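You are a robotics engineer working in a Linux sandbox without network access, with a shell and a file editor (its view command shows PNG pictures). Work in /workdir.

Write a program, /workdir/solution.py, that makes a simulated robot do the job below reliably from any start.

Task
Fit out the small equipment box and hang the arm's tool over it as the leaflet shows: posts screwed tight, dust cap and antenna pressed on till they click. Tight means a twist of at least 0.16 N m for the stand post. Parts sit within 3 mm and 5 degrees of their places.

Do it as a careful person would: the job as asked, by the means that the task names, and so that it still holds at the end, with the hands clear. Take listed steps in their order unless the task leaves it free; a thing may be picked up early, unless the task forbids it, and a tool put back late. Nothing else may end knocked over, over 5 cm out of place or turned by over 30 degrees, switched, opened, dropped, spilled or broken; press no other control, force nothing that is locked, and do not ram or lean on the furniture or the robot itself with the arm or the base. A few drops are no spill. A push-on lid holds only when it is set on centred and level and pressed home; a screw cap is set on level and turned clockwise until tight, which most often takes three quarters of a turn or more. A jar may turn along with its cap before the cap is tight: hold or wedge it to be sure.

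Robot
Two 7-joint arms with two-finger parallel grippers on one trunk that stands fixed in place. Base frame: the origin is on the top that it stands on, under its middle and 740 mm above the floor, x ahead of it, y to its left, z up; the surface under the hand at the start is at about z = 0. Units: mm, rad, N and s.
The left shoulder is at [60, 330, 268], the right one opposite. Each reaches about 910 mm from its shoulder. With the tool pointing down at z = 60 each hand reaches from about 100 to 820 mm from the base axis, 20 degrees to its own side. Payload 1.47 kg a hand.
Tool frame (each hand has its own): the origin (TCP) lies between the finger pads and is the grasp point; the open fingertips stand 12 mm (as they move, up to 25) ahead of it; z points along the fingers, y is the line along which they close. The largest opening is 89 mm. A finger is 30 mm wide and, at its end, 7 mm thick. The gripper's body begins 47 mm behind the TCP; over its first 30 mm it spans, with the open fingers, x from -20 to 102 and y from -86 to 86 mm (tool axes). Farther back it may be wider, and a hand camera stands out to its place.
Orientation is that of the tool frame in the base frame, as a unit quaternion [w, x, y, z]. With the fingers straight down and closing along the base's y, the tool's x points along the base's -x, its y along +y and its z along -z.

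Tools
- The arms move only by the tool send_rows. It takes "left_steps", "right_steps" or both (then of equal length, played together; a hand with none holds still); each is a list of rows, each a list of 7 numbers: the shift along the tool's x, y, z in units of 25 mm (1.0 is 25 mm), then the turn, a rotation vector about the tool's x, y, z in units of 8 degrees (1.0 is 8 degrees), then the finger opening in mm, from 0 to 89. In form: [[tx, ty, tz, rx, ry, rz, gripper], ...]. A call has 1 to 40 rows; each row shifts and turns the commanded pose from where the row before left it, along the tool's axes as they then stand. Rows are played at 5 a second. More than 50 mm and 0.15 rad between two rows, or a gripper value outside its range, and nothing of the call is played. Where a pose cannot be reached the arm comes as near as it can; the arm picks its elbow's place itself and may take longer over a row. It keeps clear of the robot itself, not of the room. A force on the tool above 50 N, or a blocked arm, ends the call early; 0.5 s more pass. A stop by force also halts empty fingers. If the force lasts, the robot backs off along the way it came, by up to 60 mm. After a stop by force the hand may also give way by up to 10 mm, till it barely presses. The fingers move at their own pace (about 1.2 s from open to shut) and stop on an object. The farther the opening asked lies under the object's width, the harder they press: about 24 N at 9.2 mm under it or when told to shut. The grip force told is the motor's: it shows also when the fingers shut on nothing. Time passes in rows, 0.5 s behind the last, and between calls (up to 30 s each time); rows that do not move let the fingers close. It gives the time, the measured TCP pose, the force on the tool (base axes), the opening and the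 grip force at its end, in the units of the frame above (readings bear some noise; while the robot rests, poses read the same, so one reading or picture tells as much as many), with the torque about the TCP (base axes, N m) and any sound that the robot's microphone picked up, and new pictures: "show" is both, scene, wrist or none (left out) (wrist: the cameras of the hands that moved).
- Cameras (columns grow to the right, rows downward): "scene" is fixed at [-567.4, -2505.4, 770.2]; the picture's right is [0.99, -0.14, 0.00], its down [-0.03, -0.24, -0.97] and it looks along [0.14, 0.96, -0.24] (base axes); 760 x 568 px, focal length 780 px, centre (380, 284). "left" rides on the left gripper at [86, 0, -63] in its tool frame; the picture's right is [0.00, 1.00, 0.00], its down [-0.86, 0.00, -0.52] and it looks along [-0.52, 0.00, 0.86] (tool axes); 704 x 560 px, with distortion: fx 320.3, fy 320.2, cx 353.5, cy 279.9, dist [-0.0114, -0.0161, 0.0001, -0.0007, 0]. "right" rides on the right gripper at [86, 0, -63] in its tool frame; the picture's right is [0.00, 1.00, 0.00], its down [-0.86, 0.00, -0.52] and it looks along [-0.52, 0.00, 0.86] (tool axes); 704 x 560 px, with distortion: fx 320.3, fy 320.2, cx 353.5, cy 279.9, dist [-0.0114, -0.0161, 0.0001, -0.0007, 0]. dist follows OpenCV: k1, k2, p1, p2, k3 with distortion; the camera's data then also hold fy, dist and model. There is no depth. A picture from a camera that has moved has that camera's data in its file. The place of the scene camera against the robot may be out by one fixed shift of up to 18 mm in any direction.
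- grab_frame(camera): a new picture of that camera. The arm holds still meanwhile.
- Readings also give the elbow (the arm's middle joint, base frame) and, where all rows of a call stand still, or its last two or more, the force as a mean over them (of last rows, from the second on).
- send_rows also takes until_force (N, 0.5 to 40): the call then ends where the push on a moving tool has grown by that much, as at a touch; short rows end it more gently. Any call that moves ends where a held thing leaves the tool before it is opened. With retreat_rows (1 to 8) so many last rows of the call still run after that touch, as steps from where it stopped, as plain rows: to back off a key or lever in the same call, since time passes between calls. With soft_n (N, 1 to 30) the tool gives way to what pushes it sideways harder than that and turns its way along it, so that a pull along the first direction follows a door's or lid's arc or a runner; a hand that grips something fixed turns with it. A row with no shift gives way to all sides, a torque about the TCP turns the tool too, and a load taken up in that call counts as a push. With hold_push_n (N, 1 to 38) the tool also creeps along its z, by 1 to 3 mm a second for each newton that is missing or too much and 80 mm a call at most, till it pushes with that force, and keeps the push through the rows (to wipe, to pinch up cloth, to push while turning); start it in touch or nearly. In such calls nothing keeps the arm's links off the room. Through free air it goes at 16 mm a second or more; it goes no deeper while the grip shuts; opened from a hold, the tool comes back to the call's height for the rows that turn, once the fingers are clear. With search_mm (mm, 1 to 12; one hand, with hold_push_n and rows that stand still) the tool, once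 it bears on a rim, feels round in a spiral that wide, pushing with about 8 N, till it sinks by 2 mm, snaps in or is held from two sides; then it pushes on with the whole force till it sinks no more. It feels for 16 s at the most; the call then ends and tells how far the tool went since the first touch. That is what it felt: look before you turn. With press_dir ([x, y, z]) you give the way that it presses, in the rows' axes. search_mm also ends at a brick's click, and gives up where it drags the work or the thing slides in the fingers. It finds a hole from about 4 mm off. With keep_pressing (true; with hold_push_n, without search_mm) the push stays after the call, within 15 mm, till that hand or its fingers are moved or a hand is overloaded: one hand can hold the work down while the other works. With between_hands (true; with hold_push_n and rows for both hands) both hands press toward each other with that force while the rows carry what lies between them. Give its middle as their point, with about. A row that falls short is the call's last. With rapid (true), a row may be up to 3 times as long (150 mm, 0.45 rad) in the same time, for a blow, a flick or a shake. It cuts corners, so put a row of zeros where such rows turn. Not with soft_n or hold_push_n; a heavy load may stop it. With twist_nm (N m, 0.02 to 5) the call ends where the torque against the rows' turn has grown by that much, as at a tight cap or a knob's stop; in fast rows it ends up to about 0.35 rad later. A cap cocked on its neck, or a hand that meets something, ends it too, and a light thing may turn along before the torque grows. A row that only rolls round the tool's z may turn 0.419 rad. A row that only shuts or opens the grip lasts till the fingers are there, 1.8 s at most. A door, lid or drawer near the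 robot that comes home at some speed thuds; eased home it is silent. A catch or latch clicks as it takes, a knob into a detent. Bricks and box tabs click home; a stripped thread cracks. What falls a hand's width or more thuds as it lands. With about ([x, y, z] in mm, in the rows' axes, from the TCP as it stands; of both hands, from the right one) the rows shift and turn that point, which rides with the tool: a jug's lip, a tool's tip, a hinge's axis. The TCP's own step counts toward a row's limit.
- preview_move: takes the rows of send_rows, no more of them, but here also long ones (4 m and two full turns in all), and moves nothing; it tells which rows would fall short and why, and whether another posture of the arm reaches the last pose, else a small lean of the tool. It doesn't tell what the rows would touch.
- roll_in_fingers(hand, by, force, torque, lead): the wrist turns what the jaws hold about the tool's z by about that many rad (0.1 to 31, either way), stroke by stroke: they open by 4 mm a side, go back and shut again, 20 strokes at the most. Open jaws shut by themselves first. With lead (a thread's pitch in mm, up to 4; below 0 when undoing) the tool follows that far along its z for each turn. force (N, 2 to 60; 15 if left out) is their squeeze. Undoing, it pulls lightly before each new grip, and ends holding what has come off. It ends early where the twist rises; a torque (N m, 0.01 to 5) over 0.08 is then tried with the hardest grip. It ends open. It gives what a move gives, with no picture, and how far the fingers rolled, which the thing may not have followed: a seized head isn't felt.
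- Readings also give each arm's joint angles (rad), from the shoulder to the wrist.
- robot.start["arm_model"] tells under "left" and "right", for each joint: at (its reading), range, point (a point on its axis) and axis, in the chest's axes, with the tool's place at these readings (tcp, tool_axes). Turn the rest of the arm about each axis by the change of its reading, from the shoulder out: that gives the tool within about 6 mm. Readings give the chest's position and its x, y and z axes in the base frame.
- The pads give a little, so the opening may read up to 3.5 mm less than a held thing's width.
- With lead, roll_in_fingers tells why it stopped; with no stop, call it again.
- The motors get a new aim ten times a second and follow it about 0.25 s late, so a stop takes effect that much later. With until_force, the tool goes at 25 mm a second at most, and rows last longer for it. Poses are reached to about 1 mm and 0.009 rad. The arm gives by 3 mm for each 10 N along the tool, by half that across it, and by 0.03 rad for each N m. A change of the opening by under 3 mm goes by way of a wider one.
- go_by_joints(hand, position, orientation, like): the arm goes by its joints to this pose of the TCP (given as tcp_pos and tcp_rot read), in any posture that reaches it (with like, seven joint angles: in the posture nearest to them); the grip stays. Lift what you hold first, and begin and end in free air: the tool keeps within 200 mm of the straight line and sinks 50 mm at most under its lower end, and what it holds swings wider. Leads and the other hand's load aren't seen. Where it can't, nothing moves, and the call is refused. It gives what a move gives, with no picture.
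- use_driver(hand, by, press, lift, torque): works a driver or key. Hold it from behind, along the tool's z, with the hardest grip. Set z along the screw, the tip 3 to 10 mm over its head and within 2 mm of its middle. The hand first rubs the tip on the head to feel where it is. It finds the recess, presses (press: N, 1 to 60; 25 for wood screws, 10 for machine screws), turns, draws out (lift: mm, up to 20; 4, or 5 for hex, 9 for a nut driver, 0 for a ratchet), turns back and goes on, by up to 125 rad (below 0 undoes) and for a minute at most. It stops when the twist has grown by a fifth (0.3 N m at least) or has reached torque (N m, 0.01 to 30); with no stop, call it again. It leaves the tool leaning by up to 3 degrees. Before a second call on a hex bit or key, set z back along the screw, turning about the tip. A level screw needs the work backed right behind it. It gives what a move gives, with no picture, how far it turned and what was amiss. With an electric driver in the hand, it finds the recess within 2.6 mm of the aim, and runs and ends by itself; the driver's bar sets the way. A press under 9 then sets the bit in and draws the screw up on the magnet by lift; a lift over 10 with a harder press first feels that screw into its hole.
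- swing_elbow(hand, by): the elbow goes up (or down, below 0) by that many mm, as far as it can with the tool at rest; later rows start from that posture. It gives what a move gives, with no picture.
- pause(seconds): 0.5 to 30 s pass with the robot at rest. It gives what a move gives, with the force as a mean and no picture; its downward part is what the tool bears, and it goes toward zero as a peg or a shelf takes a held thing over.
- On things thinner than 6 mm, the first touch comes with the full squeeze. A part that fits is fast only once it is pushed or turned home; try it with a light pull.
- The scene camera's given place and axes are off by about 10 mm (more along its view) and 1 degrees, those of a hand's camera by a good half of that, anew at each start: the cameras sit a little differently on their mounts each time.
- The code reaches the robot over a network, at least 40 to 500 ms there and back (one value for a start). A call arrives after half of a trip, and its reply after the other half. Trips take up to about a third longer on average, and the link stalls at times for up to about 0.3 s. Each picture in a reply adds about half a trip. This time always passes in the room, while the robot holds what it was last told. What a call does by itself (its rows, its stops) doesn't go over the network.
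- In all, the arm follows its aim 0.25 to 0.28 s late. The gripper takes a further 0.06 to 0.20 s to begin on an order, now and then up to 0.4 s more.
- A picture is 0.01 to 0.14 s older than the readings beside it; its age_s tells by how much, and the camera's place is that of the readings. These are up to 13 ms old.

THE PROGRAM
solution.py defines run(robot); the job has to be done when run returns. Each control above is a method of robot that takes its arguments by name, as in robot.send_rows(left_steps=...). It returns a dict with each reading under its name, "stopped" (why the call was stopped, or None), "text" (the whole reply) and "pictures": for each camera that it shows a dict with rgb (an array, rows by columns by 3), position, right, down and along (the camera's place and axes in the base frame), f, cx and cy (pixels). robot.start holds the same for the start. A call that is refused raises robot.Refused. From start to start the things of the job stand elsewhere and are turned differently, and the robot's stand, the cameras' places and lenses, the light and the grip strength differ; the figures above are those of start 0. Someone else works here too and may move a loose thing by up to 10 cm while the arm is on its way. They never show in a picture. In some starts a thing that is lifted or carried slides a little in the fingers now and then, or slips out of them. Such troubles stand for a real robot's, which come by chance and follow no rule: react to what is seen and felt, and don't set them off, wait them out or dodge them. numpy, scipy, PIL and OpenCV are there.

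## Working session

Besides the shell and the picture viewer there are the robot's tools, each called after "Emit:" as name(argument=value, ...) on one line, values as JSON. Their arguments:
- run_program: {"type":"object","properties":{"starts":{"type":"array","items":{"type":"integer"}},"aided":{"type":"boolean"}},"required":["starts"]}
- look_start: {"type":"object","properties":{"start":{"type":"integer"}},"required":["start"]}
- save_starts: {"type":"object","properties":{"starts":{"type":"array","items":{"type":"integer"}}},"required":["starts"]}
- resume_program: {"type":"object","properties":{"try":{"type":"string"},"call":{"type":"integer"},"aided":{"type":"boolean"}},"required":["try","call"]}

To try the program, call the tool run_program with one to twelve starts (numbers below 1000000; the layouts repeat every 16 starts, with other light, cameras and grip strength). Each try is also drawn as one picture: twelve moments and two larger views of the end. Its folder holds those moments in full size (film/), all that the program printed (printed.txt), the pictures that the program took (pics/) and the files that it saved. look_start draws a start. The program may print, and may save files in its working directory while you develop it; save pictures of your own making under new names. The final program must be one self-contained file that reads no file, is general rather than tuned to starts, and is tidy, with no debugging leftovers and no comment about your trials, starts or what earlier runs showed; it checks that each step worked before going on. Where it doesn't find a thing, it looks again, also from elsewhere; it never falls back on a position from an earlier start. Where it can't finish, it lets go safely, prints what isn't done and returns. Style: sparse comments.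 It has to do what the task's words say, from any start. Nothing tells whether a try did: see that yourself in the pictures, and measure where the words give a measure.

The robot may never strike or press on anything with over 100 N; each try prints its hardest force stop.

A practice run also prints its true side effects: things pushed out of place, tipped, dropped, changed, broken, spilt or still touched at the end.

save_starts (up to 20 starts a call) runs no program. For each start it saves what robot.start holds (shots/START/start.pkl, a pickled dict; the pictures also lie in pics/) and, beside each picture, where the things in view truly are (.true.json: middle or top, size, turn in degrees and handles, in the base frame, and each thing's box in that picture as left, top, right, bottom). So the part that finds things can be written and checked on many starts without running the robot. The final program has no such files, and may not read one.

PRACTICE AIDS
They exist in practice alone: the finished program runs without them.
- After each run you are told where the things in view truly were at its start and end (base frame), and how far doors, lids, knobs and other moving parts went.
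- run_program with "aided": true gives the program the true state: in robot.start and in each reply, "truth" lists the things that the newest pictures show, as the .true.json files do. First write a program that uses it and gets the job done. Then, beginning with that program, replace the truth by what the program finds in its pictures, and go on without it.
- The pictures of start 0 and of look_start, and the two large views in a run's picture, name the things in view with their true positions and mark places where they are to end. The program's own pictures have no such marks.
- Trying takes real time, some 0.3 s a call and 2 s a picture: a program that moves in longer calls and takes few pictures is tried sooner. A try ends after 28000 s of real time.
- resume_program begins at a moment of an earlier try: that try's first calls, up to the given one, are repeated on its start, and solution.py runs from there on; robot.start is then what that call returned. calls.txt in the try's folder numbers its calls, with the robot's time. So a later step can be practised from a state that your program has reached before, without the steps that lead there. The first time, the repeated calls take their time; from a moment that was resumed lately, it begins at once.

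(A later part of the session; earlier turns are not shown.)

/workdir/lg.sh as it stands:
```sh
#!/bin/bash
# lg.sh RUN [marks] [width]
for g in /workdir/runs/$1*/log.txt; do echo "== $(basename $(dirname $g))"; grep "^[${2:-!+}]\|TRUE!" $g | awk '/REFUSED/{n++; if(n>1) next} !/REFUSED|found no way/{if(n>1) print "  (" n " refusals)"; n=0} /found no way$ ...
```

Emit:
run_program(starts=[34,35,36,37,40,42,43,45,46,47,48,54], aided=true)

```text
start 34: the program ran to its end; ended at 674 s after 323 calls; force stops 0; side effects: none; picture: runs/028_start34/film.png
truly, at the start (base frame, mm): small round nest middle [506.0, 354.0, 27.0], turned -13.0 degrees; small oblong nest middle [209.0, 37.0, 27.0], turned -53.0 degrees; red lock pin middle [270.0, -239.0, 8.0], turned -159.0 degrees; red lock pin middle [385.0, -338.0, 8.0], turned -32.0 degrees; tool bridge middle [404.0, 268.0, 6.0], turned -4.0 degrees; gripper tool middle [95.0, 214.0, 65.0], turned -41.0 degrees; yellow dust cap middle [131.0, 100.0, 10.0], turned 44.0 degrees; stub antenna middle [431.0, -210.0, 77.0], turned -89.0 degrees; stand post middle [480.0, -169.0, 88.0], turned -89.0 degrees; stand post middle [481.0, -249.0, 88.0], turned -89.0 degrees; small equipment box middle [360.0, 60.0, 50.0], turned -90.0 degrees; peg block middle [431.0, -210.0, 19.0], turned -89.0 degrees; transit cradle middle [340.0, 420.0, 53.0], turned -90.0 degrees; tool stand leaflet middle [638.0, 44.0, 133.0], turned -90.0 degrees
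truly, at the end (base frame, mm): small round nest middle [311.0, 158.0, 97.0], turned -58.0 degrees; small oblong nest middle [310.0, -28.0, 97.0], turned -90.0 degrees; red lock pin middle [396.0, 105.0, 195.0], turned -32.0 degrees; red lock pin middle [397.0, 16.0, 195.0], turned 180.0 degrees; tool bridge middle [397.0, 61.0, 181.0], turned 90.0 degrees; gripper tool middle [397.0, 61.0, 158.0], turned 90.0 degrees; yellow dust cap middle [302.0, 68.0, 98.0], turned 74.0 degrees; stub antenna middle [430.0, -73.0, 127.0], turned -75.0 degrees; stand post middle [396.0, -25.0, 132.0], turned -79.0 degrees; stand post middle [396.0, 145.0, 132.0], turned -34.0 degrees; transit cradle middle [340.0, 420.0, 53.0], turned -90.0 degrees
The box is fitted out and the tool hangs over it.

start 35: the program ran to its end; ended at 771 s after 352 calls; force stops 0; side effects: none; picture: runs/028_start35/film.png
truly, at the start (base frame, mm): small round nest middle [511.0, 203.0, 27.0], turned 33.0 degrees; small oblong nest middle [206.0, -189.0, 27.0], turned 145.0 degrees; red lock pin middle [472.0, -307.0, 8.0], turned -134.0 degrees; red lock pin middle [539.0, -367.0, 8.0], turned -138.0 degrees; tool bridge middle [332.0, 134.0, 6.0], turned -11.0 degrees; gripper tool middle [143.0, 188.0, 65.0], turned -103.0 degrees; stub antenna middle [301.0, -390.0, 77.0], turned -85.0 degrees; stand post middle [347.0, -345.0, 88.0], turned -85.0 degrees; stand post middle [355.0, -425.0, 88.0], turned -85.0 degrees; small equipment box middle [360.0, -90.0, 50.0], turned -90.0 degrees; tool stand leaflet middle [618.0, -85.0, 133.0], turned -87.0 degrees; transit cradle middle [340.0, 270.0, 53.0], turned -90.0 degrees; peg block middle [301.0, -390.0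, 19.0], turned -85.0 degrees
truly, at the end (base frame, mm): small round nest middle [311.0, 8.0, 97.0], turned 3.0 degrees; small oblong nest middle [310.0, -178.0, 97.0], turned 90.0 degrees; red lock pin middle [397.0, -134.0, 195.0], turned 138.0 degrees; red lock pin middle [397.0, -44.0, 195.0], turned -35.0 degrees; tool bridge middle [396.0, -89.0, 181.0], turned 90.0 degrees; gripper tool middle [397.0, -89.0, 158.0], turned 90.0 degrees; yellow dust cap middle [302.0, -82.0, 98.0], turned 67.0 degrees; stub antenna middle [430.0, -223.0, 127.0], turned -60.0 degrees; stand post middle [396.0, -175.0, 132.0], turned -24.0 degrees; stand post middle [396.0, -5.0, 132.0], turned -9.0 degrees; peg block middle [301.0, -390.0, 19.0], turned -85.0 degrees; transit cradle middle [340.0, 270.0, 53.0], turned -90.0 degrees
The box is fitted out and the tool hangs over it.

start 36: the program ran to its end; ended at 733 s after 326 calls; force stops 0; side effects: none; picture: runs/028_start36/film.png
truly, at the start (base frame, mm): small round nest middle [210.0, 74.0, 27.0], turned 19.0 degrees; small oblong nest middle [168.0, -191.0, 27.0], turned 93.0 degrees; red lock pin middle [220.0, -121.0, 8.0], turned -107.0 degrees; red lock pin middle [87.0, 93.0, 8.0], turned -137.0 degrees; tool bridge middle [399.0, 345.0, 6.0], turned 1.0 degrees; gripper tool middle [89.0, 465.0, 65.0], turned 6.0 degrees; yellow dust cap middle [169.0, 167.0, 10.0], turned 120.0 degrees; stub antenna middle [377.0, -214.0, 77.0], turned -113.0 degrees; stand post middle [438.0, -196.0, 88.0], turned -113.0 degrees; stand post middle [408.0, -270.0, 88.0], turned -113.0 degrees; tool stand leaflet middle [629.0, 92.0, 133.0], turned -91.0 degrees; small equipment box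 middle [360.0, 110.0, 50.0], turned -90.0 degrees; transit cradle middle [340.0, 470.0, 53.0], turned -90.0 degrees; peg block middle [377.0, -214.0, 19.0], turned -113.0 degrees
truly, at the end (base frame, mm): small round nest middle [310.0, 208.0, 97.0], turned 79.0 degrees; small oblong nest middle [310.0, 22.0, 97.0], turned -90.0 degrees; red lock pin middle [396.0, 65.0, 195.0], turned 180.0 degrees; red lock pin middle [395.0, 156.0, 195.0], turned -38.0 degrees; tool bridge middle [396.0, 111.0, 181.0], turned -90.0 degrees; gripper tool middle [395.0, 110.0, 158.0], turned -90.0 degrees; yellow dust cap middle [302.0, 118.0, 98.0], turned 164.0 degrees; stub antenna middle [430.0, -23.0, 127.0], turned -105.0 degrees; stand post middle [396.0, 25.0, 132.0], turned -100.0 degrees; stand post middle [396.0, 195.0, 132.0], turned -54.0 degrees; transit cradle middle [340.0, 470.0, 53.0], turned -90.0 degrees
solution.py:998: RuntimeWarning: invalid value encountered in scalar subtract
  cost = strains[k] + strain.max() - strain[0] + crowding[i] + crowded(room, 6, 30)
The box is fitted out and the tool hangs over it.

start 37: the program ran to its end; ended at 526 s after 214 calls; force stops 0; side effects: none; picture: runs/028_start37/film.png
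truly, at the start (base frame, mm): small round nest middle [161.0, 97.0, 27.0], turned 148.0 degrees; small oblong nest middle [156.0, -51.0, 27.0], turned 33.0 degrees; red lock pin middle [216.0, -171.0, 8.0], turned -177.0 degrees; red lock pin middle [122.0, -164.0, 8.0], turned 25.0 degrees; tool bridge middle [312.0, 313.0, 6.0], turned -1.0 degrees; gripper tool middle [197.0, 481.0, 65.0], turned 132.0 degrees; yellow dust cap middle [211.0, 190.0, 10.0], turned -92.0 degrees; stub antenna middle [340.0, -185.0, 77.0], turned -60.0 degrees; stand post middle [364.0, -125.0, 88.0], turned -60.0 degrees; stand post middle [404.0, -195.0, 88.0], turned -60.0 degrees; small equipment box middle [360.0, 110.0, 50.0], turned -90.0 degrees; peg block middle [340.0, -185.0, 19.0], turned -60.0 degrees; tool stand leaflet middle [613.0, 61.0, 133.0], turned -90.0 degrees; transit cradle middle [340.0, 470.0, 53.0], turned -90.0 degrees
truly, at the end (base frame, mm): small round nest middle [309.0, 208.0, 97.0], turned 132.0 degrees; small oblong nest middle [494.0, 312.0, 22.0], turned -175.0 degrees; red lock pin middle [216.0, -171.0, 8.0], turned -177.0 degrees; red lock pin middle [122.0, -164.0, 8.0], turned 25.0 degrees; tool bridge middle [312.0, 313.0, 6.0], turned -1.0 degrees; gripper tool middle [197.0, 481.0, 65.0], turned 132.0 degrees; yellow dust cap middle [211.0, 190.0, 10.0], turned -92.0 degrees; stub antenna middle [340.0, -185.0, 77.0], turned -60.0 degrees; stand post middle [395.0, 193.0, 132.0], turned -4.0 degrees; stand post middle [392.0, 23.0, 132.0], turned -38.0 degrees; transit cradle middle [340.0, 470.0, 53.0], turned -90.0 degrees
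Stopped: the oblong nest could not be fitted.
Not fitted: oblong nest, antenna, cap, bridge, tool, pin, pin.

start 40: the program ran to its end; ended at 813 s after 366 calls; force stops 0; side effects: none; picture: runs/028_start40/film.png
truly, at the start (base frame, mm): small round nest middle [173.0, -138.0, 27.0], turned 132.0 degrees; small oblong nest middle [190.0, -371.0, 27.0], turned 60.0 degrees; red lock pin middle [35.0, -111.0, 8.0], turned -66.0 degrees; red lock pin middle [491.0, -209.0, 8.0], turned 121.0 degrees; tool bridge middle [348.0, 251.0, 6.0], turned -2.0 degrees; gripper tool middle [217.0, 420.0, 65.0], turned -101.0 degrees; yellow dust cap middle [132.0, 100.0, 10.0], turned -84.0 degrees; stub antenna middle [361.0, -235.0, 77.0], turned -80.0 degrees; stand post middle [404.0, -187.0, 88.0], turned -80.0 degrees; stand post middle [417.0, -266.0, 88.0], turned -80.0 degrees; small equipment box middle [360.0, 10.0, 50.0], turned -90.0 degrees; peg block middle [361.0, -235.0, 19.0], turned -80.0 degrees; tool stand leaflet middle [613.0, 105.0, 133.0], turned -95.0 degrees; transit cradle middle [340.0, 370.0, 53.0], turned -90.0 degrees
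truly, at the end (base frame, mm): small round nest middle [310.0, 108.0, 97.0], turned 72.0 degrees; small oblong nest middle [310.0, -78.0, 97.0], turned -90.0 degrees; red lock pin middle [395.0, -34.0, 195.0], turned -170.0 degrees; red lock pin middle [396.0, 56.0, 195.0], turned -22.0 degrees; tool bridge middle [396.0, 10.0, 181.0], turned -90.0 degrees; gripper tool middle [395.0, 10.0, 158.0], turned 89.0 degrees; yellow dust cap middle [302.0, 18.0, 98.0], turned -58.0 degrees; stub antenna middle [430.0, -123.0, 127.0], turned -60.0 degrees; stand post middle [396.0, -75.0, 132.0], turned -69.0 degrees; stand post middle [396.0, 95.0, 132.0], turned -42.0 degrees; transit cradle middle [340.0, 370.0, 53.0], turned -90.0 degrees
The box is fitted out and the tool hangs over it.

start 42: the program ran to its end; ended at 877 s after 443 calls; force stops 0; side effects: none; picture: runs/028_start42/film.png
truly, at the start (base frame, mm): small round nest middle [151.0, 29.0, 27.0], turned 139.0 degrees; small oblong nest middle [188.0, -257.0, 27.0], turned 32.0 degrees; red lock pin middle [444.0, -365.0, 8.0], turned -171.0 degrees; red lock pin middle [496.0, -42.0, 8.0], turned -39.0 degrees; tool bridge middle [376.0, 210.0, 6.0], turned 1.0 degrees; gripper tool middle [208.0, 259.0, 65.0], turned 74.0 degrees; yellow dust cap middle [499.0, 408.0, 10.0], turned 110.0 degrees; stub antenna middle [376.0, -241.0, 77.0], turned -83.0 degrees; stand post middle [421.0, -196.0, 88.0], turned -83.0 degrees; stand post middle [431.0, -275.0, 88.0], turned -83.0 degrees; transit cradle middle [340.0, 370.0, 53.0], turned -90.0 degrees; small equipment box middle [360.0, 10.0, 50.0], turned -90.0 degrees; peg block middle [376.0, -241.0, 19.0], turned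 -83.0 degrees; tool stand leaflet middle [634.0, 10.0, 133.0], turned -90.0 degrees
truly, at the end (base frame, mm): small round nest middle [310.0, 108.0, 97.0], turned 122.0 degrees; small oblong nest middle [310.0, -78.0, 97.0], turned 90.0 degrees; red lock pin middle [199.0, 92.0, 21.0], turned 158.0 degrees; red lock pin middle [382.0, -480.0, 8.0], turned -1.0 degrees; tool bridge middle [397.0, 9.0, 181.0], turned 90.0 degrees; gripper tool middle [397.0, 9.0, 158.0], turned -90.0 degrees; yellow dust cap middle [302.0, 18.0, 98.0], turned 22.0 degrees; stub antenna middle [430.0, -123.0, 127.0], turned -60.0 degrees; stand post middle [396.0, -75.0, 132.0], turned -70.0 degrees; stand post middle [396.0, 95.0, 132.0], turned -39.0 degrees; transit cradle middle [340.0, 370.0, 53.0], turned -90.0 degrees
Stopped: the pin is nowhere to be seen.
Not fitted: pin, pin.

start 43: the program ran to its end; ended at 752 s after 347 calls; force stops 0; side effects: none; picture: runs/028_start43/film.png
truly, at the start (base frame, mm): small round nest middle [126.0, 18.0, 27.0], turned -109.0 degrees; small oblong nest middle [44.0, -197.0, 27.0], turned -107.0 degrees; red lock pin middle [139.0, -68.0, 8.0], turned 78.0 degrees; red lock pin middle [135.0, -116.0, 8.0], turned -69.0 degrees; tool bridge middle [397.0, 273.0, 6.0], turned 90.0 degrees; gripper tool middle [185.0, 329.0, 65.0], turned -90.0 degrees; yellow dust cap middle [124.0, 151.0, 10.0], turned -134.0 degrees; stub antenna middle [298.0, -287.0, 77.0], turned -87.0 degrees; stand post middle [346.0, -244.0, 88.0], turned -87.0 degrees; stand post middle [350.0, -324.0, 88.0], turned -87.0 degrees; tool stand leaflet middle [547.0, -97.0, 133.0], turned -94.0 degrees; small equipment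 box middle [310.0, -40.0, 50.0], turned -90.0 degrees; peg block middle [298.0, -287.0, 19.0], turned -87.0 degrees; transit cradle middle [290.0, 320.0, 53.0], turned -90.0 degrees
truly, at the end (base frame, mm): small round nest middle [260.0, 58.0, 97.0], turned 141.0 degrees; small oblong nest middle [260.0, -128.0, 97.0], turned -90.0 degrees; red lock pin middle [345.0, -84.0, 195.0], turned 157.0 degrees; red lock pin middle [346.0, 6.0, 195.0], turned -36.0 degrees; tool bridge middle [346.0, -40.0, 181.0], turned -90.0 degrees; gripper tool middle [346.0, -39.0, 158.0], turned 89.0 degrees; yellow dust cap middle [252.0, -32.0, 98.0], turned 16.0 degrees; stub antenna middle [380.0, -173.0, 127.0], turned -75.0 degrees; stand post middle [346.0, 45.0, 132.0], turned -72.0 degrees; stand post middle [346.0, -125.0, 132.0], turned -34.0 degrees; transit cradle middle [290.0, 320.0, 53.0], turned -90.0 degrees
The box is fitted out and the tool hangs over it.

start 45: the program ran to its end; ended at 997 s after 454 calls; force stops 0; side effects: none; picture: runs/028_start45/film.png
truly, at the start (base frame, mm): small round nest middle [554.0, 251.0, 27.0], turned -52.0 degrees; small oblong nest middle [74.0, 80.0, 27.0], turned 97.0 degrees; red lock pin middle [292.0, 211.0, 8.0], turned -90.0 degrees; red lock pin middle [372.0, -139.0, 8.0], turned 37.0 degrees; tool bridge middle [266.0, 310.0, 6.0], turned -144.0 degrees; gripper tool middle [476.0, 445.0, 65.0], turned -134.0 degrees; yellow dust cap middle [531.0, 338.0, 10.0], turned -169.0 degrees; stub antenna middle [177.0, -50.0, 77.0], turned -146.0 degrees; stand post middle [238.0, -69.0, 88.0], turned -146.0 degrees; stand post middle [172.0, -114.0, 88.0], turned -146.0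 degrees; small equipment box middle [403.0, 106.0, 50.0], turned -135.0 degrees; tool stand leaflet middle [608.0, -1.0, 133.0], turned -138.0 degrees; transit cradle middle [643.0, 375.0, 53.0], turned -135.0 degrees; peg block middle [177.0, -50.0, 19.0], turned -146.0 degrees
truly, at the end (base frame, mm): small round nest middle [437.0, 211.0, 97.0], turned 83.0 degrees; small oblong nest middle [305.0, 80.0, 97.0], turned -135.0 degrees; red lock pin middle [292.0, 211.0, 8.0], turned -90.0 degrees; red lock pin middle [372.0, -139.0, 8.0], turned 37.0 degrees; tool bridge middle [428.0, 82.0, 181.0], turned -135.0 degrees; yellow dust cap middle [368.0, 153.0, 98.0], turned -168.0 degrees; stub antenna middle [359.0, -37.0, 127.0], turned -135.0 degrees; stand post middle [368.0, 21.0, 132.0], turned -109.0 degrees; stand post middle [489.0, 141.0, 132.0], turned -113.0 degrees
Stopped: the tool is nowhere to be seen.
Not fitted: tool, pin, pin.

start 46: the program ran to its end; ended at 778 s after 397 calls; force stops 0; side effects: none; picture: runs/028_start46/film.png
truly, at the start (base frame, mm): small round nest middle [99.0, 213.0, 27.0], turned -161.0 degrees; small oblong nest middle [153.0, -48.0, 27.0], turned -97.0 degrees; red lock pin middle [444.0, -343.0, 8.0], turned 173.0 degrees; red lock pin middle [242.0, -150.0, 8.0], turned -174.0 degrees; tool bridge middle [359.0, 242.0, 6.0], turned 3.0 degrees; gripper tool middle [177.0, 89.0, 65.0], turned 64.0 degrees; yellow dust cap middle [237.0, 389.0, 10.0], turned 84.0 degrees; stub antenna middle [368.0, -243.0, 77.0], turned -98.0 degrees; stand post middle [424.0, -210.0, 88.0], turned -98.0 degrees; stand post middle [412.0, -289.0, 88.0], turned -98.0 degrees; small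 equipment box middle [360.0, 10.0, 50.0], turned -90.0 degrees; tool stand leaflet middle [584.0, 84.0, 133.0], turned -92.0 degrees; peg block middle [368.0, -243.0, 19.0], turned -98.0 degrees; transit cradle middle [340.0, 370.0, 53.0], turned -90.0 degrees
truly, at the end (base frame, mm): small round nest middle [310.0, 107.0, 97.0], turned 169.0 degrees; small oblong nest middle [310.0, -78.0, 97.0], turned 90.0 degrees; red lock pin middle [397.0, 55.0, 195.0], turned -58.0 degrees; red lock pin middle [397.0, -35.0, 195.0], turned -160.0 degrees; tool bridge middle [397.0, 10.0, 181.0], turned 90.0 degrees; gripper tool middle [397.0, 10.0, 158.0], turned 90.0 degrees; yellow dust cap middle [302.0, 18.0, 98.0], turned -34.0 degrees; stub antenna middle [430.0, -123.0, 127.0], turned -134.0 degrees; stand post middle [396.0, -75.0, 132.0], turned -79.0 degrees; stand post middle [396.0, 95.0, 132.0], turned -49.0 degrees
The box is fitted out and the tool hangs over it.

start 47: the program ran to its end; ended at 808 s after 378 calls; force stops 0; side effects: none; picture: runs/028_start47/film.png
truly, at the start (base frame, mm): small round nest middle [439.0, 417.0, 27.0], turned 5.0 degrees; small oblong nest middle [211.0, 43.0, 27.0], turned -123.0 degrees; red lock pin middle [502.0, 101.0, 8.0], turned 1.0 degrees; red lock pin middle [227.0, -74.0, 8.0], turned -122.0 degrees; tool bridge middle [329.0, 283.0, 6.0], turned -8.0 degrees; gripper tool middle [252.0, 467.0, 65.0], turned -87.0 degrees; stub antenna middle [249.0, -214.0, 77.0], turned -66.0 degrees; stand post middle [278.0, -157.0, 88.0], turned -66.0 degrees; stand post middle [311.0, -230.0, 88.0], turned -66.0 degrees; tool stand leaflet middle [634.0, 60.0, 133.0], turned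 -90.0 degrees; small equipment box middle [360.0, 60.0, 50.0], turned -90.0 degrees; transit cradle middle [340.0, 420.0, 53.0], turned -90.0 degrees
truly, at the end (base frame, mm): small round nest middle [310.0, 158.0, 97.0], turned -56.0 degrees; small oblong nest middle [310.0, -28.0, 97.0], turned -90.0 degrees; red lock pin middle [395.0, 14.0, 195.0], turned 101.0 degrees; red lock pin middle [397.0, 104.0, 195.0], turned -17.0 degrees; tool bridge middle [396.0, 59.0, 181.0], turned -90.0 degrees; gripper tool middle [396.0, 59.0, 158.0], turned -91.0 degrees; yellow dust cap middle [302.0, 68.0, 98.0], turned 167.0 degrees; stub antenna middle [430.0, -73.0, 127.0], turned -90.0 degrees; stand post middle [396.0, 145.0, 132.0], turned -24.0 degrees; stand post middle [396.0, -25.0, 132.0], turned -40.0 degrees; transit cradle middle [340.0, 420.0, 53.0], turned -90.0 degrees
Stopped: the post could not be fitted.
Not fitted: post.

start 48: the program ran to its end; ended at 749 s after 336 calls; force stops 0; side effects: none; picture: runs/028_start48/film.png
truly, at the start (base frame, mm): small round nest middle [206.0, 51.0, 27.0], turned -157.0 degrees; small oblong nest middle [196.0, -168.0, 27.0], turned -98.0 degrees; red lock pin middle [260.0, -417.0, 8.0], turned 78.0 degrees; red lock pin middle [193.0, -300.0, 8.0], turned 92.0 degrees; tool bridge middle [364.0, 141.0, 6.0], turned -9.0 degrees; gripper tool middle [121.0, 198.0, 65.0], turned 66.0 degrees; yellow dust cap middle [552.0, 174.0, 10.0], turned 166.0 degrees; stub antenna middle [403.0, -354.0, 77.0], turned -98.0 degrees; stand post middle [458.0, -322.0, 88.0], turned -98.0 degrees; stand post middle [447.0, -401.0, 88.0], turned -98.0 degrees; peg block middle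 [403.0, -354.0, 19.0], turned -98.0 degrees; tool stand leaflet middle [621.0, -88.0, 133.0], turned -87.0 degrees; small equipment box middle [360.0, -90.0, 50.0], turned -90.0 degrees; transit cradle middle [340.0, 270.0, 53.0], turned -90.0 degrees
truly, at the end (base frame, mm): small round nest middle [310.0, 8.0, 97.0], turned -143.0 degrees; small oblong nest middle [310.0, -177.0, 97.0], turned -90.0 degrees; red lock pin middle [396.0, -44.0, 195.0], turned 73.0 degrees; red lock pin middle [396.0, -134.0, 195.0], turned -172.0 degrees; tool bridge middle [396.0, -89.0, 181.0], turned -90.0 degrees; gripper tool middle [396.0, -89.0, 158.0], turned -90.0 degrees; yellow dust cap middle [302.0, -82.0, 98.0], turned 1.0 degrees; stub antenna middle [430.0, -223.0, 127.0], turned -105.0 degrees; stand post middle [396.0, -175.0, 132.0], turned -64.0 degrees; stand post middle [396.0, -5.0, 132.0], turned -32.0 degrees; peg block middle [403.0, -354.0, 19.0], turned -98.0 degrees; transit cradle middle [340.0, 270.0, 53.0], turned -90.0 degrees
The box is fitted out and the tool hangs over it.

start 54: the program ran to its end; ended at 937 s after 391 calls; force stops 0; side effects: none; picture: runs/028_start54/film.png
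truly, at the start (base frame, mm): small round nest middle [7.0, 226.0, 27.0], turned 57.0 degrees; small oblong nest middle [30.0, -150.0, 27.0], turned 104.0 degrees; tool bridge middle [312.0, 223.0, 6.0], turned -2.0 degrees; gripper tool middle [331.0, 363.0, 39.0], turned -38.0 degrees; yellow dust cap middle [68.0, 153.0, 10.0], turned -160.0 degrees; stub antenna middle [312.0, -258.0, 77.0], turned -110.0 degrees; stand post middle [373.0, -237.0, 88.0], turned -110.0 degrees; stand post middle [346.0, -312.0, 88.0], turned -110.0 degrees; tool stand leaflet middle [530.0, 2.0, 133.0], turned -90.0 degrees; small equipment box middle [260.0, 10.0, 50.0], turned -90.0 degrees; transit cradle middle [219.0, 372.0, 53.0], turned -125.0 degrees; peg block middle [312.0, -258.0, 19.0], turned -110.0 degrees
truly, at the end (base frame, mm): small round nest middle [211.0, 108.0, 97.0], turned 86.0 degrees; small oblong nest middle [210.0, -77.0, 97.0], turned 90.0 degrees; red lock pin middle [295.0, -34.0, 195.0], turned 170.0 degrees; red lock pin middle [297.0, 55.0, 195.0], turned -20.0 degrees; tool bridge middle [296.0, 11.0, 181.0], turned -90.0 degrees; gripper tool middle [296.0, 10.0, 158.0], turned 89.0 degrees; yellow dust cap middle [202.0, 18.0, 98.0], turned -176.0 degrees; stub antenna middle [330.0, -123.0, 127.0], turned -105.0 degrees; stand post middle [296.0, 95.0, 132.0], turned -79.0 degrees; stand post middle [296.0, -75.0, 132.0], turned -39.0 degrees; transit cradle middle [219.0, 372.0, 53.0], turned -125.0 degrees
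The box is fitted out and the tool hangs over it.
```

```bash
cd /workdir; ./lg.sh 028_start37 '!+' 220 60; ./lg.sh 028_start47 '!+' 220 60
```

```text
== 028_start37
+ carry post (364 -125.4 26) y-60 l0 left tilt 0 w26 cost 0.0+0.1+0.2   #51 cpu 56
! 016l refit post 0.35 by (-0.4 0.4 0) true(0.5 0 0.5)
! 017l inhand 0.59 (was 0.34) (2.8 0.5 -6.3)/0.0 true(0.9 -0.7 0)
! #71 send l t145 (397.1 194.6 171.2) F(0.9 1 -0.4) w26.5 {'hold_push_n': 10, 'search_mm': 4} the left tool went since the first touch: [1.5, -0.1, -11.6] stopped in row 4 (left hand): it sank and bears again, or is held
+ carry post (403.8 -194.8 26) y-60 l0 left tilt 0 w26 cost 0.0+0.6+0.0   #77 cpu 58
! 022l inhand 0.47 (was 0.26) (2.4 0.1 -6.2)/-0.0 true(0.9 -1.2 0.6) tilt1
! #94 send l t249 (396.1 24.6 171.2) F(1 -0.4 0.1) w26.5 {'hold_push_n': 10, 'search_mm': 4} the left tool went since the first touch: [-0.1, -0.3, -9.8] stopped in row 4 (left hand): it sank and bears again, or is held 
! TROUBLE Changed the post did not go in
! 024l inhand 0.58 (was 0.46) (-1.4 0.1 0.5)/1.6 TRUE!(1.5 -1.6 2.2) tilt1
! 024l confirm box True by (-2.4 -1.1 0)/(0 0 -1.1) true(0.4 0.2 0) y-91
- 025l inhand 0.54 (was 0.54) (0 0 0)/-0.0 TRUE!(1.5 -2.1 2.4) tilt1
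! #105 send l t268 (393.8 21.6 170.6) F(-0.1 -0.6 0.6) w26.5 {'hold_push_n': 10, 'search_mm': 4} the left tool went since the first touch: [0.8, -0.8, -9.4] stopped in row 4 (left hand): it sank and bears again, or is he
+ carry round nest (161.1 96.6 0) y0 l0 right tilt 0 w50 cost 0.0+0.1+0.3   #111 cpu 60
+ carry oblong nest (156.2 -51.2 0) y33 l0 left tilt 0 w77 cost 2.0+0.2+0.4   #135 cpu 62
! 034l inhand 0.61 (was 0.07) (3.5 0.6 -6.6)/0.0 true(0 -1.3 -0.2) y-91
! #161 send l t421 (305.8 21.4 94.3) F(0.5 0.5 0.3) w77.0 {'hold_push_n': 10, 'search_mm': 4} the left tool went since the first touch: [-4.1, 1.6, -13.1] stopped in row 4 (left hand): it sank and bears again, or is held
! TROUBLE Changed the oblong nest did not go in
! #170 send l t434 (306.1 22.5 94.2) F(-1.1 -0.2 0) w77.0 {'hold_push_n': 10, 'search_mm': 4} the left tool went since the first touch: [-4.2, 1.1, -13.0] stopped in row 4 (left hand): it sank and bears again, or is held
! TROUBLE Changed the oblong nest did not go in
! #179 send l t447 (306.1 21.4 94.3) F(0.1 0.3 -1.1) w77.0 {'hold_push_n': 10, 'search_mm': 4} the left tool went since the first touch: [-3.5, 0.2, -13.0] stopped in row 4 (left hand): it sank and bears again, or is hel
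! TROUBLE Changed the oblong nest did not go in
! TROUBLE Trouble the oblong nest does not go in
! 041l refit oblong nest 0.56 by (0.3 -2.9 0) true(-0.3 -0.1 0) y180
+ carry oblong nest (520.3 437.1 0) y-0 l0 left tilt 0 w77 cost 2.0+0.2+0.4   #193 cpu 66
! #203 go_b l t482 (521.2 437.8 203.7) F(-0.6 -0.8 -0.2) w76.3  heard: thud
! #204 go_b l t483 (523.9 439.2 263.3) F(0.6 -0.8 3.4) w8.8  stopped (left hand): the held thing left the tool; the commanded pose is now the measured one
! TROUBLE Trouble the oblong nest slipped out of the fingers
! locate oblong nest [0.11, 0.64] (491.9 330.2 42.2) y5 l138  true(0.4 -0.1 -0.3) y-175 tilt139 3s
! TROUBLE Hopeless the oblong nest could not be fitted
+ OPEN ['oblong nest', 'antenna', 'cap', 'bridge', 'tool', 'pin', 'pin']
+ END sim 526s real 965s cpu 93s calls 214 pics 47
== 028_start47
+ carry pin (503.1 100 8) y-1 l90 right tilt 90 w41 cost 10.0+0.6+0.5 VIA (420 -320 8) y90 l90  #52 cpu 57
! 016r refit pin 0.52 by (0.4 53.3 0)/(0 0 3.7) true(0.7 0.4 0) tilt90
! TROUBLE Changed the pin lies differently
+ carry pin (503.3 154.1 8) y3 l90 left tilt 90 w41 cost 11.0+1.2+1.9 VIA (420 -320 8) y90 l90  #58 cpu 86
! #73 go_b l t172 (419.6 -317.7 127.4) F(-0.6 0.1 -0.1) w29.9  heard: thud
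! #74 send l t173 (419.9 -316.7 127.7) F(0.2 0.3 0.3) w0.0  stopped in row 1 (left hand): the held thing left the tool; the commanded pose is now the measured one
! TROUBLE Trouble the pin slipped out of the fingers
! #75 send l t176 (417.3 -315.1 167.7) F(-0.1 0.6 0.7) w0.0  left hand out of reach, approached as far as the arm can: row 3 (row 3: the arm is stretched; short by 21.0 mm and 0.0 rad)
! locate pin [0.62] (486.3 -332 8) y-111 l90  true(-0.8 0.2 0) tilt90 1s
+ carry post (278.7 -158.2 26) y-66 l0 left tilt 0 w26 cost 0.0+0.1+0.1   #85 cpu 89
! 025l inhand 0.60 (was 0.28) (-2.3 0.4 0.3)/0.0 true(0.6 0.2 0.6)
+ carry post (311.4 -230.9 26) y-66 l0 left tilt 0 w26 cost 0.0+0.5+0.0   #116 cpu 90
! 029l refit post 0.39 by (-0.1 -0.1 0) true(0 1.5 0.5)
! 030l inhand 0.51 (was 0.37) (-2.4 0.2 0.1)/0.8 true(-0.1 0.3 0.3)
+ carry round nest (440 416.1 0) y0 l0 left tilt 0 w50 cost 0.0+0.2+1.2   #140 cpu 91
+ carry oblong nest (211.1 42.2 0) y57 l0 right tilt 0 w77 cost 3.0+1.3+0.4   #165 cpu 93
+ carry antenna (249.1 -214.8 26) y-66 l0 left tilt 0 w10 cost 0.0+0.5+0.2   #188 cpu 95
! 045l confirm box True by (0.5 -1.7 0) true(-0.6 1.6 0) y-90
+ carry cap (130.5 89.5 0) y0 l0 right tilt 0 w25 cost 0.0+0.2+0.7   #210 cpu 97
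! 050r confirm box True by (-0.3 1.7 0) true(-0.3 0 0) y-90
+ carry bridge (329.5 282.1 0) y172 l0 left tilt 0 w74 cost 4.0+1.0+0.1   #234 cpu 98
! #246 go_b l t588 (394.7 275.1 200.4) F(-0.5 -1.1 -0.9) w0.0  stopped (left hand): the held thing left the tool; the commanded pose is now the measured one
! TROUBLE Trouble the bridge slipped out of the fingers
! locate bridge [0.11, 0.87] (364.5 278.9 0) y176 l0  true(-0.5 1.1 0) y-4 1s
+ carry bridge (364.5 278.9 0) y176 l0 left tilt 0 w74 cost 4.0+0.4+0.1   #256 cpu 100
! #278 send l t635 (396.9 -6.5 195.6) F(-0.1 0.8 -2.6) w74.4 {'hold_push_n': 10, 'search_mm': 4} the left tool went since the first touch: [-0.4, 0.2, -14.4] stopped in row 4 (left hand): it sank and bears again, or is h
+ carry tool (253.2 466.3 0) y93 l0 left tilt 0 w43 cost 0.0+2.3+0.2   #281 cpu 102
! #304 send l t692 (395.2 58.9 220.2) F(0.2 -0.7 0.5) w43.4 {'hold_push_n': 10, 'search_mm': 4} the left tool went since the first touch: [-1.9, 1.1, -0.8]
+ carry pin (486.3 -332 8) y-111 l90 right tilt 90 w16 cost 4.0+1.4+1.7   #307 cpu 105
! 071r inhand 0.54 (was 0.24) (-0.9 0.2 1.9)/-0.0 true(0.1 -1.9 0.2)
! 071r confirm box True by (-1.1 2.1 0) true(0.2 -0.9 0) y-90
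- 072r inhand 0.46 (was 0.46) (0 0 0)/-0.0 TRUE!(-0.8 -2.4 0.2)
+ carry pin (227.6 -74.1 8) y-121 l90 left tilt 90 w16 cost 4.0+0.4+0.8   #331 cpu 107
! 076l confirm tool True by (0.4 -1.7 0)/(0 0 -0.5) true(0.3 0.6 -0.7) y-91
! locate post [0.6] (396.3 -25 72.2) y135 l0 box true(0.1 0.1 -1.7) 0s
! TROUBLE Hopeless the post could not be fitted
+ OPEN ['post']
+ END sim 808s real 1372s cpu 112s calls 378 pics 86
```

```bash
cd /workdir; ./lg.sh 028_start42 '!+' 220 70; ./lg.sh 028_start45 '!+' 220 70
```

```text
== 028_start42
+ carry pin (497 -42.7 8) y-41 l90 right tilt 90 w41 cost 12.5+1.4+0.6 VIA (380 -480 8) y0 l90  #51 cpu 50
! 018r refit pin 0.69 by (2.8 0 0)/(0 0 -0.9) true(-0.8 -0.5 0) tilt90
+ carry post (431.4 -275.3 26) y-83 l0 right tilt 0 w26 cost 0.0+0.2+0.2   #73 cpu 54
+ carry post (421.4 -195.9 26) y-83 l0 left tilt 0 w26 cost 0.0+0.7+0.1   #101 cpu 55
! 026l inhand 0.51 (was 0.28) (-2.2 0.3 0.1)/0.0 true(0.3 -0.7 1) tilt1
+ carry round nest (151.6 29.1 0) y0 l0 right tilt 0 w50 cost 0.0+0.3+0.0   #132 cpu 57
! 031r inhand 0.54 (was 0.06) (0.2 0.2 3.9)/0.0 true(0.1 0.8 -0.3)
+ carry oblong nest (189 -257.6 0) y32 l0 right tilt 30 w45 cost 5.1+1.9+0.7 VIA (240 -460 0) y0 l0  #156 cpu 67
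+ carry oblong nest (239.3 -459.6 0) y-0 l0 right tilt 15 w77 cost 3.5+2.4+1.3   #176 cpu 70
! #189 go_b r t487 (346 -325.8 231) F(-0.5 0 -1) w0.0  stopped (right hand): the held thing left the tool; the commanded pose is now the measured one
! TROUBLE Trouble the oblong nest slipped out of the fingers
! locate oblong nest [0.11, 0.48] (320.3 -424.7 22.5) y126 l90  true(-0.1 -0.1 0.4) y126 tilt90 3s
+ carry oblong nest (320.3 -424.7 22.5) y126 l90 right tilt 30 w77 cost 6.1+1.6+1.9   #199 cpu 75
! 046r inhand 0.66 (was 0.06) (3 0.2 7.1)/4.6 true(-1.4 -0.2 -0.3) y90 tilt3
+ carry antenna (376.8 -241.7 26) y-83 l0 left tilt 0 w10 cost 0.0+0.9+0.4   #225 cpu 78
+ carry cap (499.6 408.1 0) y0 l0 left tilt 0 w25 cost 0.0+0.1+0.9   #247 cpu 79
+ carry bridge (376.5 209.4 0) y1 l0 left tilt 0 w74 cost 4.0+0.3+0.1   #274 cpu 80
! 062l inhand 0.46 (was 0.06) (0.1 -0.1 2.9)/-0.0 true(-0.5 -0.2 -0.8) y90 tilt1
+ carry tool (208.6 258.6 0) y74 l0 left tilt 15 w43 cost 2.5+2.7+0.3   #301 cpu 84
! 066l inhand 0.72 (was 0.10) (-2.3 0 3)/-2.1 true(-1.4 1.1 -0.2) y-90 tilt2
+ carry pin (444.9 -364.7 8) y-169 l90 right tilt 90 w16 cost 3.0+0.4+1.6 VIA (200 -20 8) y180 l90  #325 cpu 96
! #339 go_b r t712 (200.2 -9 247.5) F(-0.5 0.2 -0.4) w0.0  heard: thud stopped (right hand): the held thing left the tool; the commanded pose is now the measured one
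! #340 send r t712 (200.2 -9 247.6) F(-0.1 0.8 0.3) w0.0  stopped in row 1 (right hand): the held thing left the tool; the commanded pose is now the measured one
! TROUBLE Trouble the pin slipped out of the fingers
! locate pin [0.17, 0.13, 0.25, 0.28, 0.16] LOST   1s
! locate pin [0.11, 0.12, 0.19, 0.14, 0.15] LOST   4s
! locate pin [0.13, 0.1, 0.21, 0.21, 0.15] LOST   4s
! TROUBLE Hopeless the pin is nowhere to be seen
+ OPEN ['pin', 'pin']
+ END sim 877s real 1365s cpu 112s calls 443 pics 102
== 028_start45
+ carry post (171.6 -114.1 26) y-146 l0 left tilt 0 w26 cost 0.0+0.1+0.0   #51 cpu 58
+ carry post (237.8 -69.4 26) y-146 l0 left tilt 0 w26 cost 0.0+0.1+0.0   #80 cpu 59
! 021l refit post 0.35 by (0 0.5 0) true(0.5 0.1 0.5)
+ carry round nest (553.6 250.4 0) y0 l0 left tilt 0 w50 cost 0.0+0.2+0.2   #103 cpu 61
+ carry oblong nest (74.5 79.5 0) y97 l0 left tilt 0 w45 cost 1.0+6.9+1.5 VIA (360 -300 0) y0 l0  #128 cpu 70
+ carry oblong nest (359.9 -299.8 0) y0 l0 right tilt 0 w77 cost 2.0+1.9+0.1   #150 cpu 73
! 036r inhand 0.63 (was 0.06) (-0.1 0.3 6.5)/0.0 true(-0.1 -0.1 -0.6) y-135
+ carry antenna (176.7 -50 26) y-146 l0 left tilt 0 w10 cost 0.0+0.1+0.0   #177 cpu 75
+ carry cap (531.7 337.8 0) y0 l0 left tilt 0 w25 cost 0.0+0.1+1.0   #202 cpu 76
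+ carry bridge (265.4 309.5 0) y36 l0 right tilt 0 w56 cost 3.0+2.7+0.6   #229 cpu 78
+ carry tool (476 444.8 0) y46 l0 left tilt 0 w43 cost 0.0+0.1+0.2   #254 cpu 80
! #264 send l t594 (475.3 444.7 165.4) F(0 0.4 -0.8) w5.7  stopped in row 3 (left hand): the held thing left the tool; the commanded pose is now the measured one
! TROUBLE Trouble the tool slipped out of the fingers
! locate tool [0.21, 0.55] (465.9 455 9.4) y-134 l83  true(0 0.5 0.2) y-134 tilt82 3s
+ carry tool (465.9 455 9.4) y-134 l83 left tilt 45 w43 cost 6.5+0.7+2.3   #274 cpu 85
! #283 send l t632 (370.1 546.9 93.6) F(-0.7 -0.6 -0.4) w0.0  stopped in row 4 (left hand): the held thing left the tool; the commanded pose is now the measured one
! TROUBLE Trouble the tool slipped out of the fingers
! locate tool [0.0, 0.59] (449.6 473.2 9.2) y-134 l82  true(0 -0.1 0.2) y-134 tilt82 4s
+ carry tool (449.6 473.2 9.2) y-134 l82 left tilt 45 w43 cost 6.5+0.7+2.3   #293 cpu 92
! 068l inhand 0.09 (was 0.08) (0 0 0)/0.0 TRUE!(15.8 -16.9 5.4) y46 tilt29
! 069l inhand 0.07 (was 0.06) (0 0 0)/0.0 TRUE!(16.4 -17.2 5) y46 tilt29
! #317 send l t702 (430.2 79.7 237.6) F(1.3 -1.9 -0.2) w44.3 {'hold_push_n': 10, 'search_mm': 4} the left tool went since the first touch: [6.4, -6.9, -32.3] stopped in row 4 (left hand): it sank and bears again, or is h
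! TROUBLE Changed the tool did not go in
! 070l inhand 0.11 (was 0.11) (0 0 0)/0.0 TRUE!(15.8 -15.1 4.6) y46 tilt27
! 071l inhand 0.08 (was 0.07) (0 0 0)/0.0 TRUE!(15.2 -15.6 4.7) y46 tilt27
! #329 send l t729 (426.7 87.3 239) F(2.4 -1.7 -0.8) w44.3 {'hold_push_n': 10, 'search_mm': 4} the left tool went since the first touch: [3.7, 0.2, -29.9] stopped in row 4 (left hand): it sank and bears again, or is held
! TROUBLE Changed the tool did not go in
! 072l inhand 0.12 (was 0.11) (0 0 0)/0.0 TRUE!(14.7 -15.8 3.4) y46 tilt26
! 073l inhand 0.08 (was 0.08) (0 0 0)/0.0 TRUE!(15.2 -15.2 3.6) y46 tilt26
! #341 send l t758 (429.6 83.8 236.4) F(1.3 -0.7 -0.7) w44.3 {'hold_push_n': 10, 'search_mm': 4} the left tool went since the first touch: [6.4, -3.5, -33.1] stopped in row 4 (left hand): it sank and bears again, or is h
! TROUBLE Changed the tool did not go in
! TROUBLE Trouble the tool does not go in
! 074l inhand 0.15 (was 0.06) (0 0 0)/0.0 TRUE!(-0.7 -21.1 2.7) y0 tilt25
! 075l refit tool 0.13 by (0 0 0) TRUE!(0 86 -0.2) y1 tilt180
! locate tool [0.25, 0.14, 0.2, 0.12] LOST   8s
! locate tool [0.15, 0.11, 0.21, 0.09] LOST   23s
! locate tool [0.15, 0.09, 0.15, 0.1] LOST   21s
! TROUBLE Hopeless the tool is nowhere to be seen
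+ OPEN ['tool', 'pin', 'pin']
+ END sim 997s real 1567s cpu 156s calls 454 pics 107
```

```bash
cd /workdir; grep -n "" runs/028_start37/log.txt | sed -n '/carry post (364/,/carry round/p' | cut -c1-190 | grep -v "go_b" | sed -n '8,75p'
```

```text
64:. #59 send l t116 (363.9 -124 138.7) F(0.5 0.5 0.6) w35.9 
65:. #60 send l t117 (364 -124.8 125.8) F(-0.5 -0.3 0.4) w35.9 
66:. #61 send l t119 (363.9 -124.9 125.9) F(-0.5 0.1 0.4) w26.5 
67:. #62 send l t122 (363.1 -124.9 185.7) F(0.8 -0.2 -1.6) w26.5 
70:! 017l inhand 0.59 (was 0.34) (2.8 0.5 -6.3)/0.0 true(0.9 -0.7 0)
71:. 017l confirm box True by (0.1 0.1 0) true(0 0.2 0) y-90
72:. #66 send l t126 (393.7 195.5 190.6) F(-0.3 0.5 -1.5) w26.5 
73:- 018l inhand 0.56 (was 0.56) (0 0 0)/-0.0 true(0.7 -0.5 -0.1)
74:. 018l confirm box True by (0.1 0 0) true(-0.1 0.2 0) y-90
75:. #68 send l t128 (393.7 195.6 183.9) F(0.7 0.7 -0.9) w26.5 
76:- #69 send l t129 (394.1 195.4 182.9) F(-0.3 0.3 -0.1) w26.5  TOUCH
77:- #70 send l t130 (395.6 194.6 182.8) F(-0.9 0.5 8.7) w26.5 {'hold_push_n': 9}
78:! #71 send l t145 (397.1 194.6 171.2) F(0.9 1 -0.4) w26.5 {'hold_push_n': 10, 'search_mm': 4} the left tool went since the first touch: [1.5, -0.1, -11.6] stopped in row 4 (left hand): it
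79:- #72 roll l t209 (396.2 194.8 167.1) F(-0.1 -0.1 -0.5) w40.5 {'by': 18} fingers rolled: 17.994 strokes: 7
80:. #73 send l t210 (396.2 194.8 167.1) F(-0.4 1.5 1.1) w26.4 
81:- #74 send l t217 (396.2 194.8 167) F(-0.8 0.3 0.3) w26.4 {'twist_nm': 0.23} stopped in row 22 (left hand): the torque grew by the amount asked; the commanded pose is now the measured one
82:. #75 send l t218 (396.5 194.7 167.2) F(0.3 -0.7 -0.3) w34.7 
83:. #76 send l t220 (395.8 196 248.2) F(-0.2 -0.4 0.8) w34.7 
84:- 019l seated post True 0.55 (0.5 0.8 0) true(-0.6 -0.6 0.5)
85:. STEP 1 after call #77
86:+ carry post (403.8 -194.8 26) y-60 l0 left tilt 0 w26 cost 0.0+0.6+0.0   #77 cpu 58
87:. #78 send l t222 (396.1 196.1 247.5) F(0.3 0 0.3) w35.6 
89:. 020l confirm peg block True by (0.1 0 0) true(-0.4 0 0.5) y-60
90:- 020l refit post 0.47 by (0.2 -0.1 0) true(0 -0.1 0.5)
91:. #81 send l t229 (404 -193.9 156.2) F(-0.1 0 0.4) w35.6 
92:. 021l confirm peg block True by (0 0 0) true(-0.4 0 0.5) y-60
93:- 021l refit post 0.41 by (-0.4 -0.4 0) true(0.4 0.2 0.5)
94:. #83 send l t230 (403.1 -193.9 138.7) F(-0.5 0.6 1) w35.6 
95:. #84 send l t231 (403 -195.8 124.2) F(0.1 0.3 -0.5) w35.6 
96:. #85 send l t233 (403.1 -195.8 124.4) F(0 -0.5 0.2) w26.5 
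97:. #86 send l t236 (402.5 -195 185) F(-0.6 -0.1 -1.3) w26.5 
99:! 022l inhand 0.47 (was 0.26) (2.4 0.1 -6.2)/-0.0 true(0.9 -1.2 0.6) tilt1
100:. 022l confirm box True by (-0.1 0 0) true(0 0.2 0) y-90
101:. #89 send l t240 (394.9 26 189.2) F(0.1 -0.4 -1) w26.5 
102:- 023l inhand 0.45 (was 0.45) (0 0 0)/-0.0 true(0.8 -1.3 0.9) tilt1
103:. 023l confirm box True by (0 0 0) true(0 0.2 0) y-90
104:. #91 send l t241 (395.3 25.6 183.2) F(-0.2 -0.2 -1.6) w26.5 
105:- #92 send l t242 (394.9 26.3 181) F(0.2 0 0.3) w26.5  TOUCH
106:- #93 send l t244 (396.4 25.1 181.1) F(-1.7 0.8 6.5) w26.5 {'hold_push_n': 9}
107:! #94 send l t249 (396.1 24.6 171.2) F(1 -0.4 0.1) w26.5 {'hold_push_n': 10, 'search_mm': 4} the left tool went since the first touch: [-0.1, -0.3, -9.8] stopped in row 4 (left hand): it
108:- #95 send l t251 (396.1 24.7 171.2) F(0.3 -1.8 -2.3) w26.5  TOUCH
109:! TROUBLE Changed the post did not go in
112:! 024l inhand 0.58 (was 0.46) (-1.4 0.1 0.5)/1.6 TRUE!(1.5 -1.6 2.2) tilt1
113:! 024l confirm box True by (-2.4 -1.1 0)/(0 0 -1.1) true(0.4 0.2 0) y-91
114:. #99 send l t254 (391.2 23.1 189) F(0.1 0.1 -1.8) w26.5 
115:- 025l inhand 0.54 (was 0.54) (0 0 0)/-0.0 TRUE!(1.5 -2.1 2.4) tilt1
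116:. 025l confirm box True by (-0.1 0 0) true(0.4 0.2 0) y-91
117:. #101 send l t256 (392.4 22.6 183.8) F(-0.6 0.3 -0.7) w26.5 
118:. #102 send l t257 (392.5 23.2 179.7) F(-1.1 0.8 2.4) w26.5 
119:- #103 send l t258 (392.8 22.9 179.8) F(-0.2 -1 0.8) w26.5  TOUCH
120:- #104 send l t259 (392.7 22.3 179.9) F(-0.1 1.3 6.2) w26.5 {'hold_push_n': 9}
121:! #105 send l t268 (393.8 21.6 170.6) F(-0.1 -0.6 0.6) w26.5 {'hold_push_n': 10, 'search_mm': 4} the left tool went since the first touch: [0.8, -0.8, -9.4] stopped in row 4 (left hand):
122:- #106 roll l t334 (392.6 22.9 166.2) F(-0.8 0.7 -0.4) w41.1 {'by': 18} fingers rolled: 17.994 strokes: 7
123:. #107 send l t335 (392.5 22.9 166.2) F(-0.4 -0.9 0.7) w26.3 
124:- #108 send l t342 (392.3 22.6 166) F(-0.1 -0.6 0.3) w26.3 {'twist_nm': 0.23} stopped in row 23 (left hand): the torque grew by the amount asked; the commanded pose is now the measured o
125:. #109 send l t343 (392.3 22.6 166) F(-0.3 -0.4 0.3) w34.7 
126:. #110 send l t345 (394.4 21.7 246.9) F(0 0.2 0.5) w34.7 
127:- 026l seated post True 0.59 (0.2 0.5 0) true(-0.1 -0.6 0.5)
128:. STEP 2 after call #111
129:+ carry round nest (161.1 96.6 0) y0 l0 right tilt 0 w50 cost 0.0+0.1+0.3   #111 cpu 60
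```

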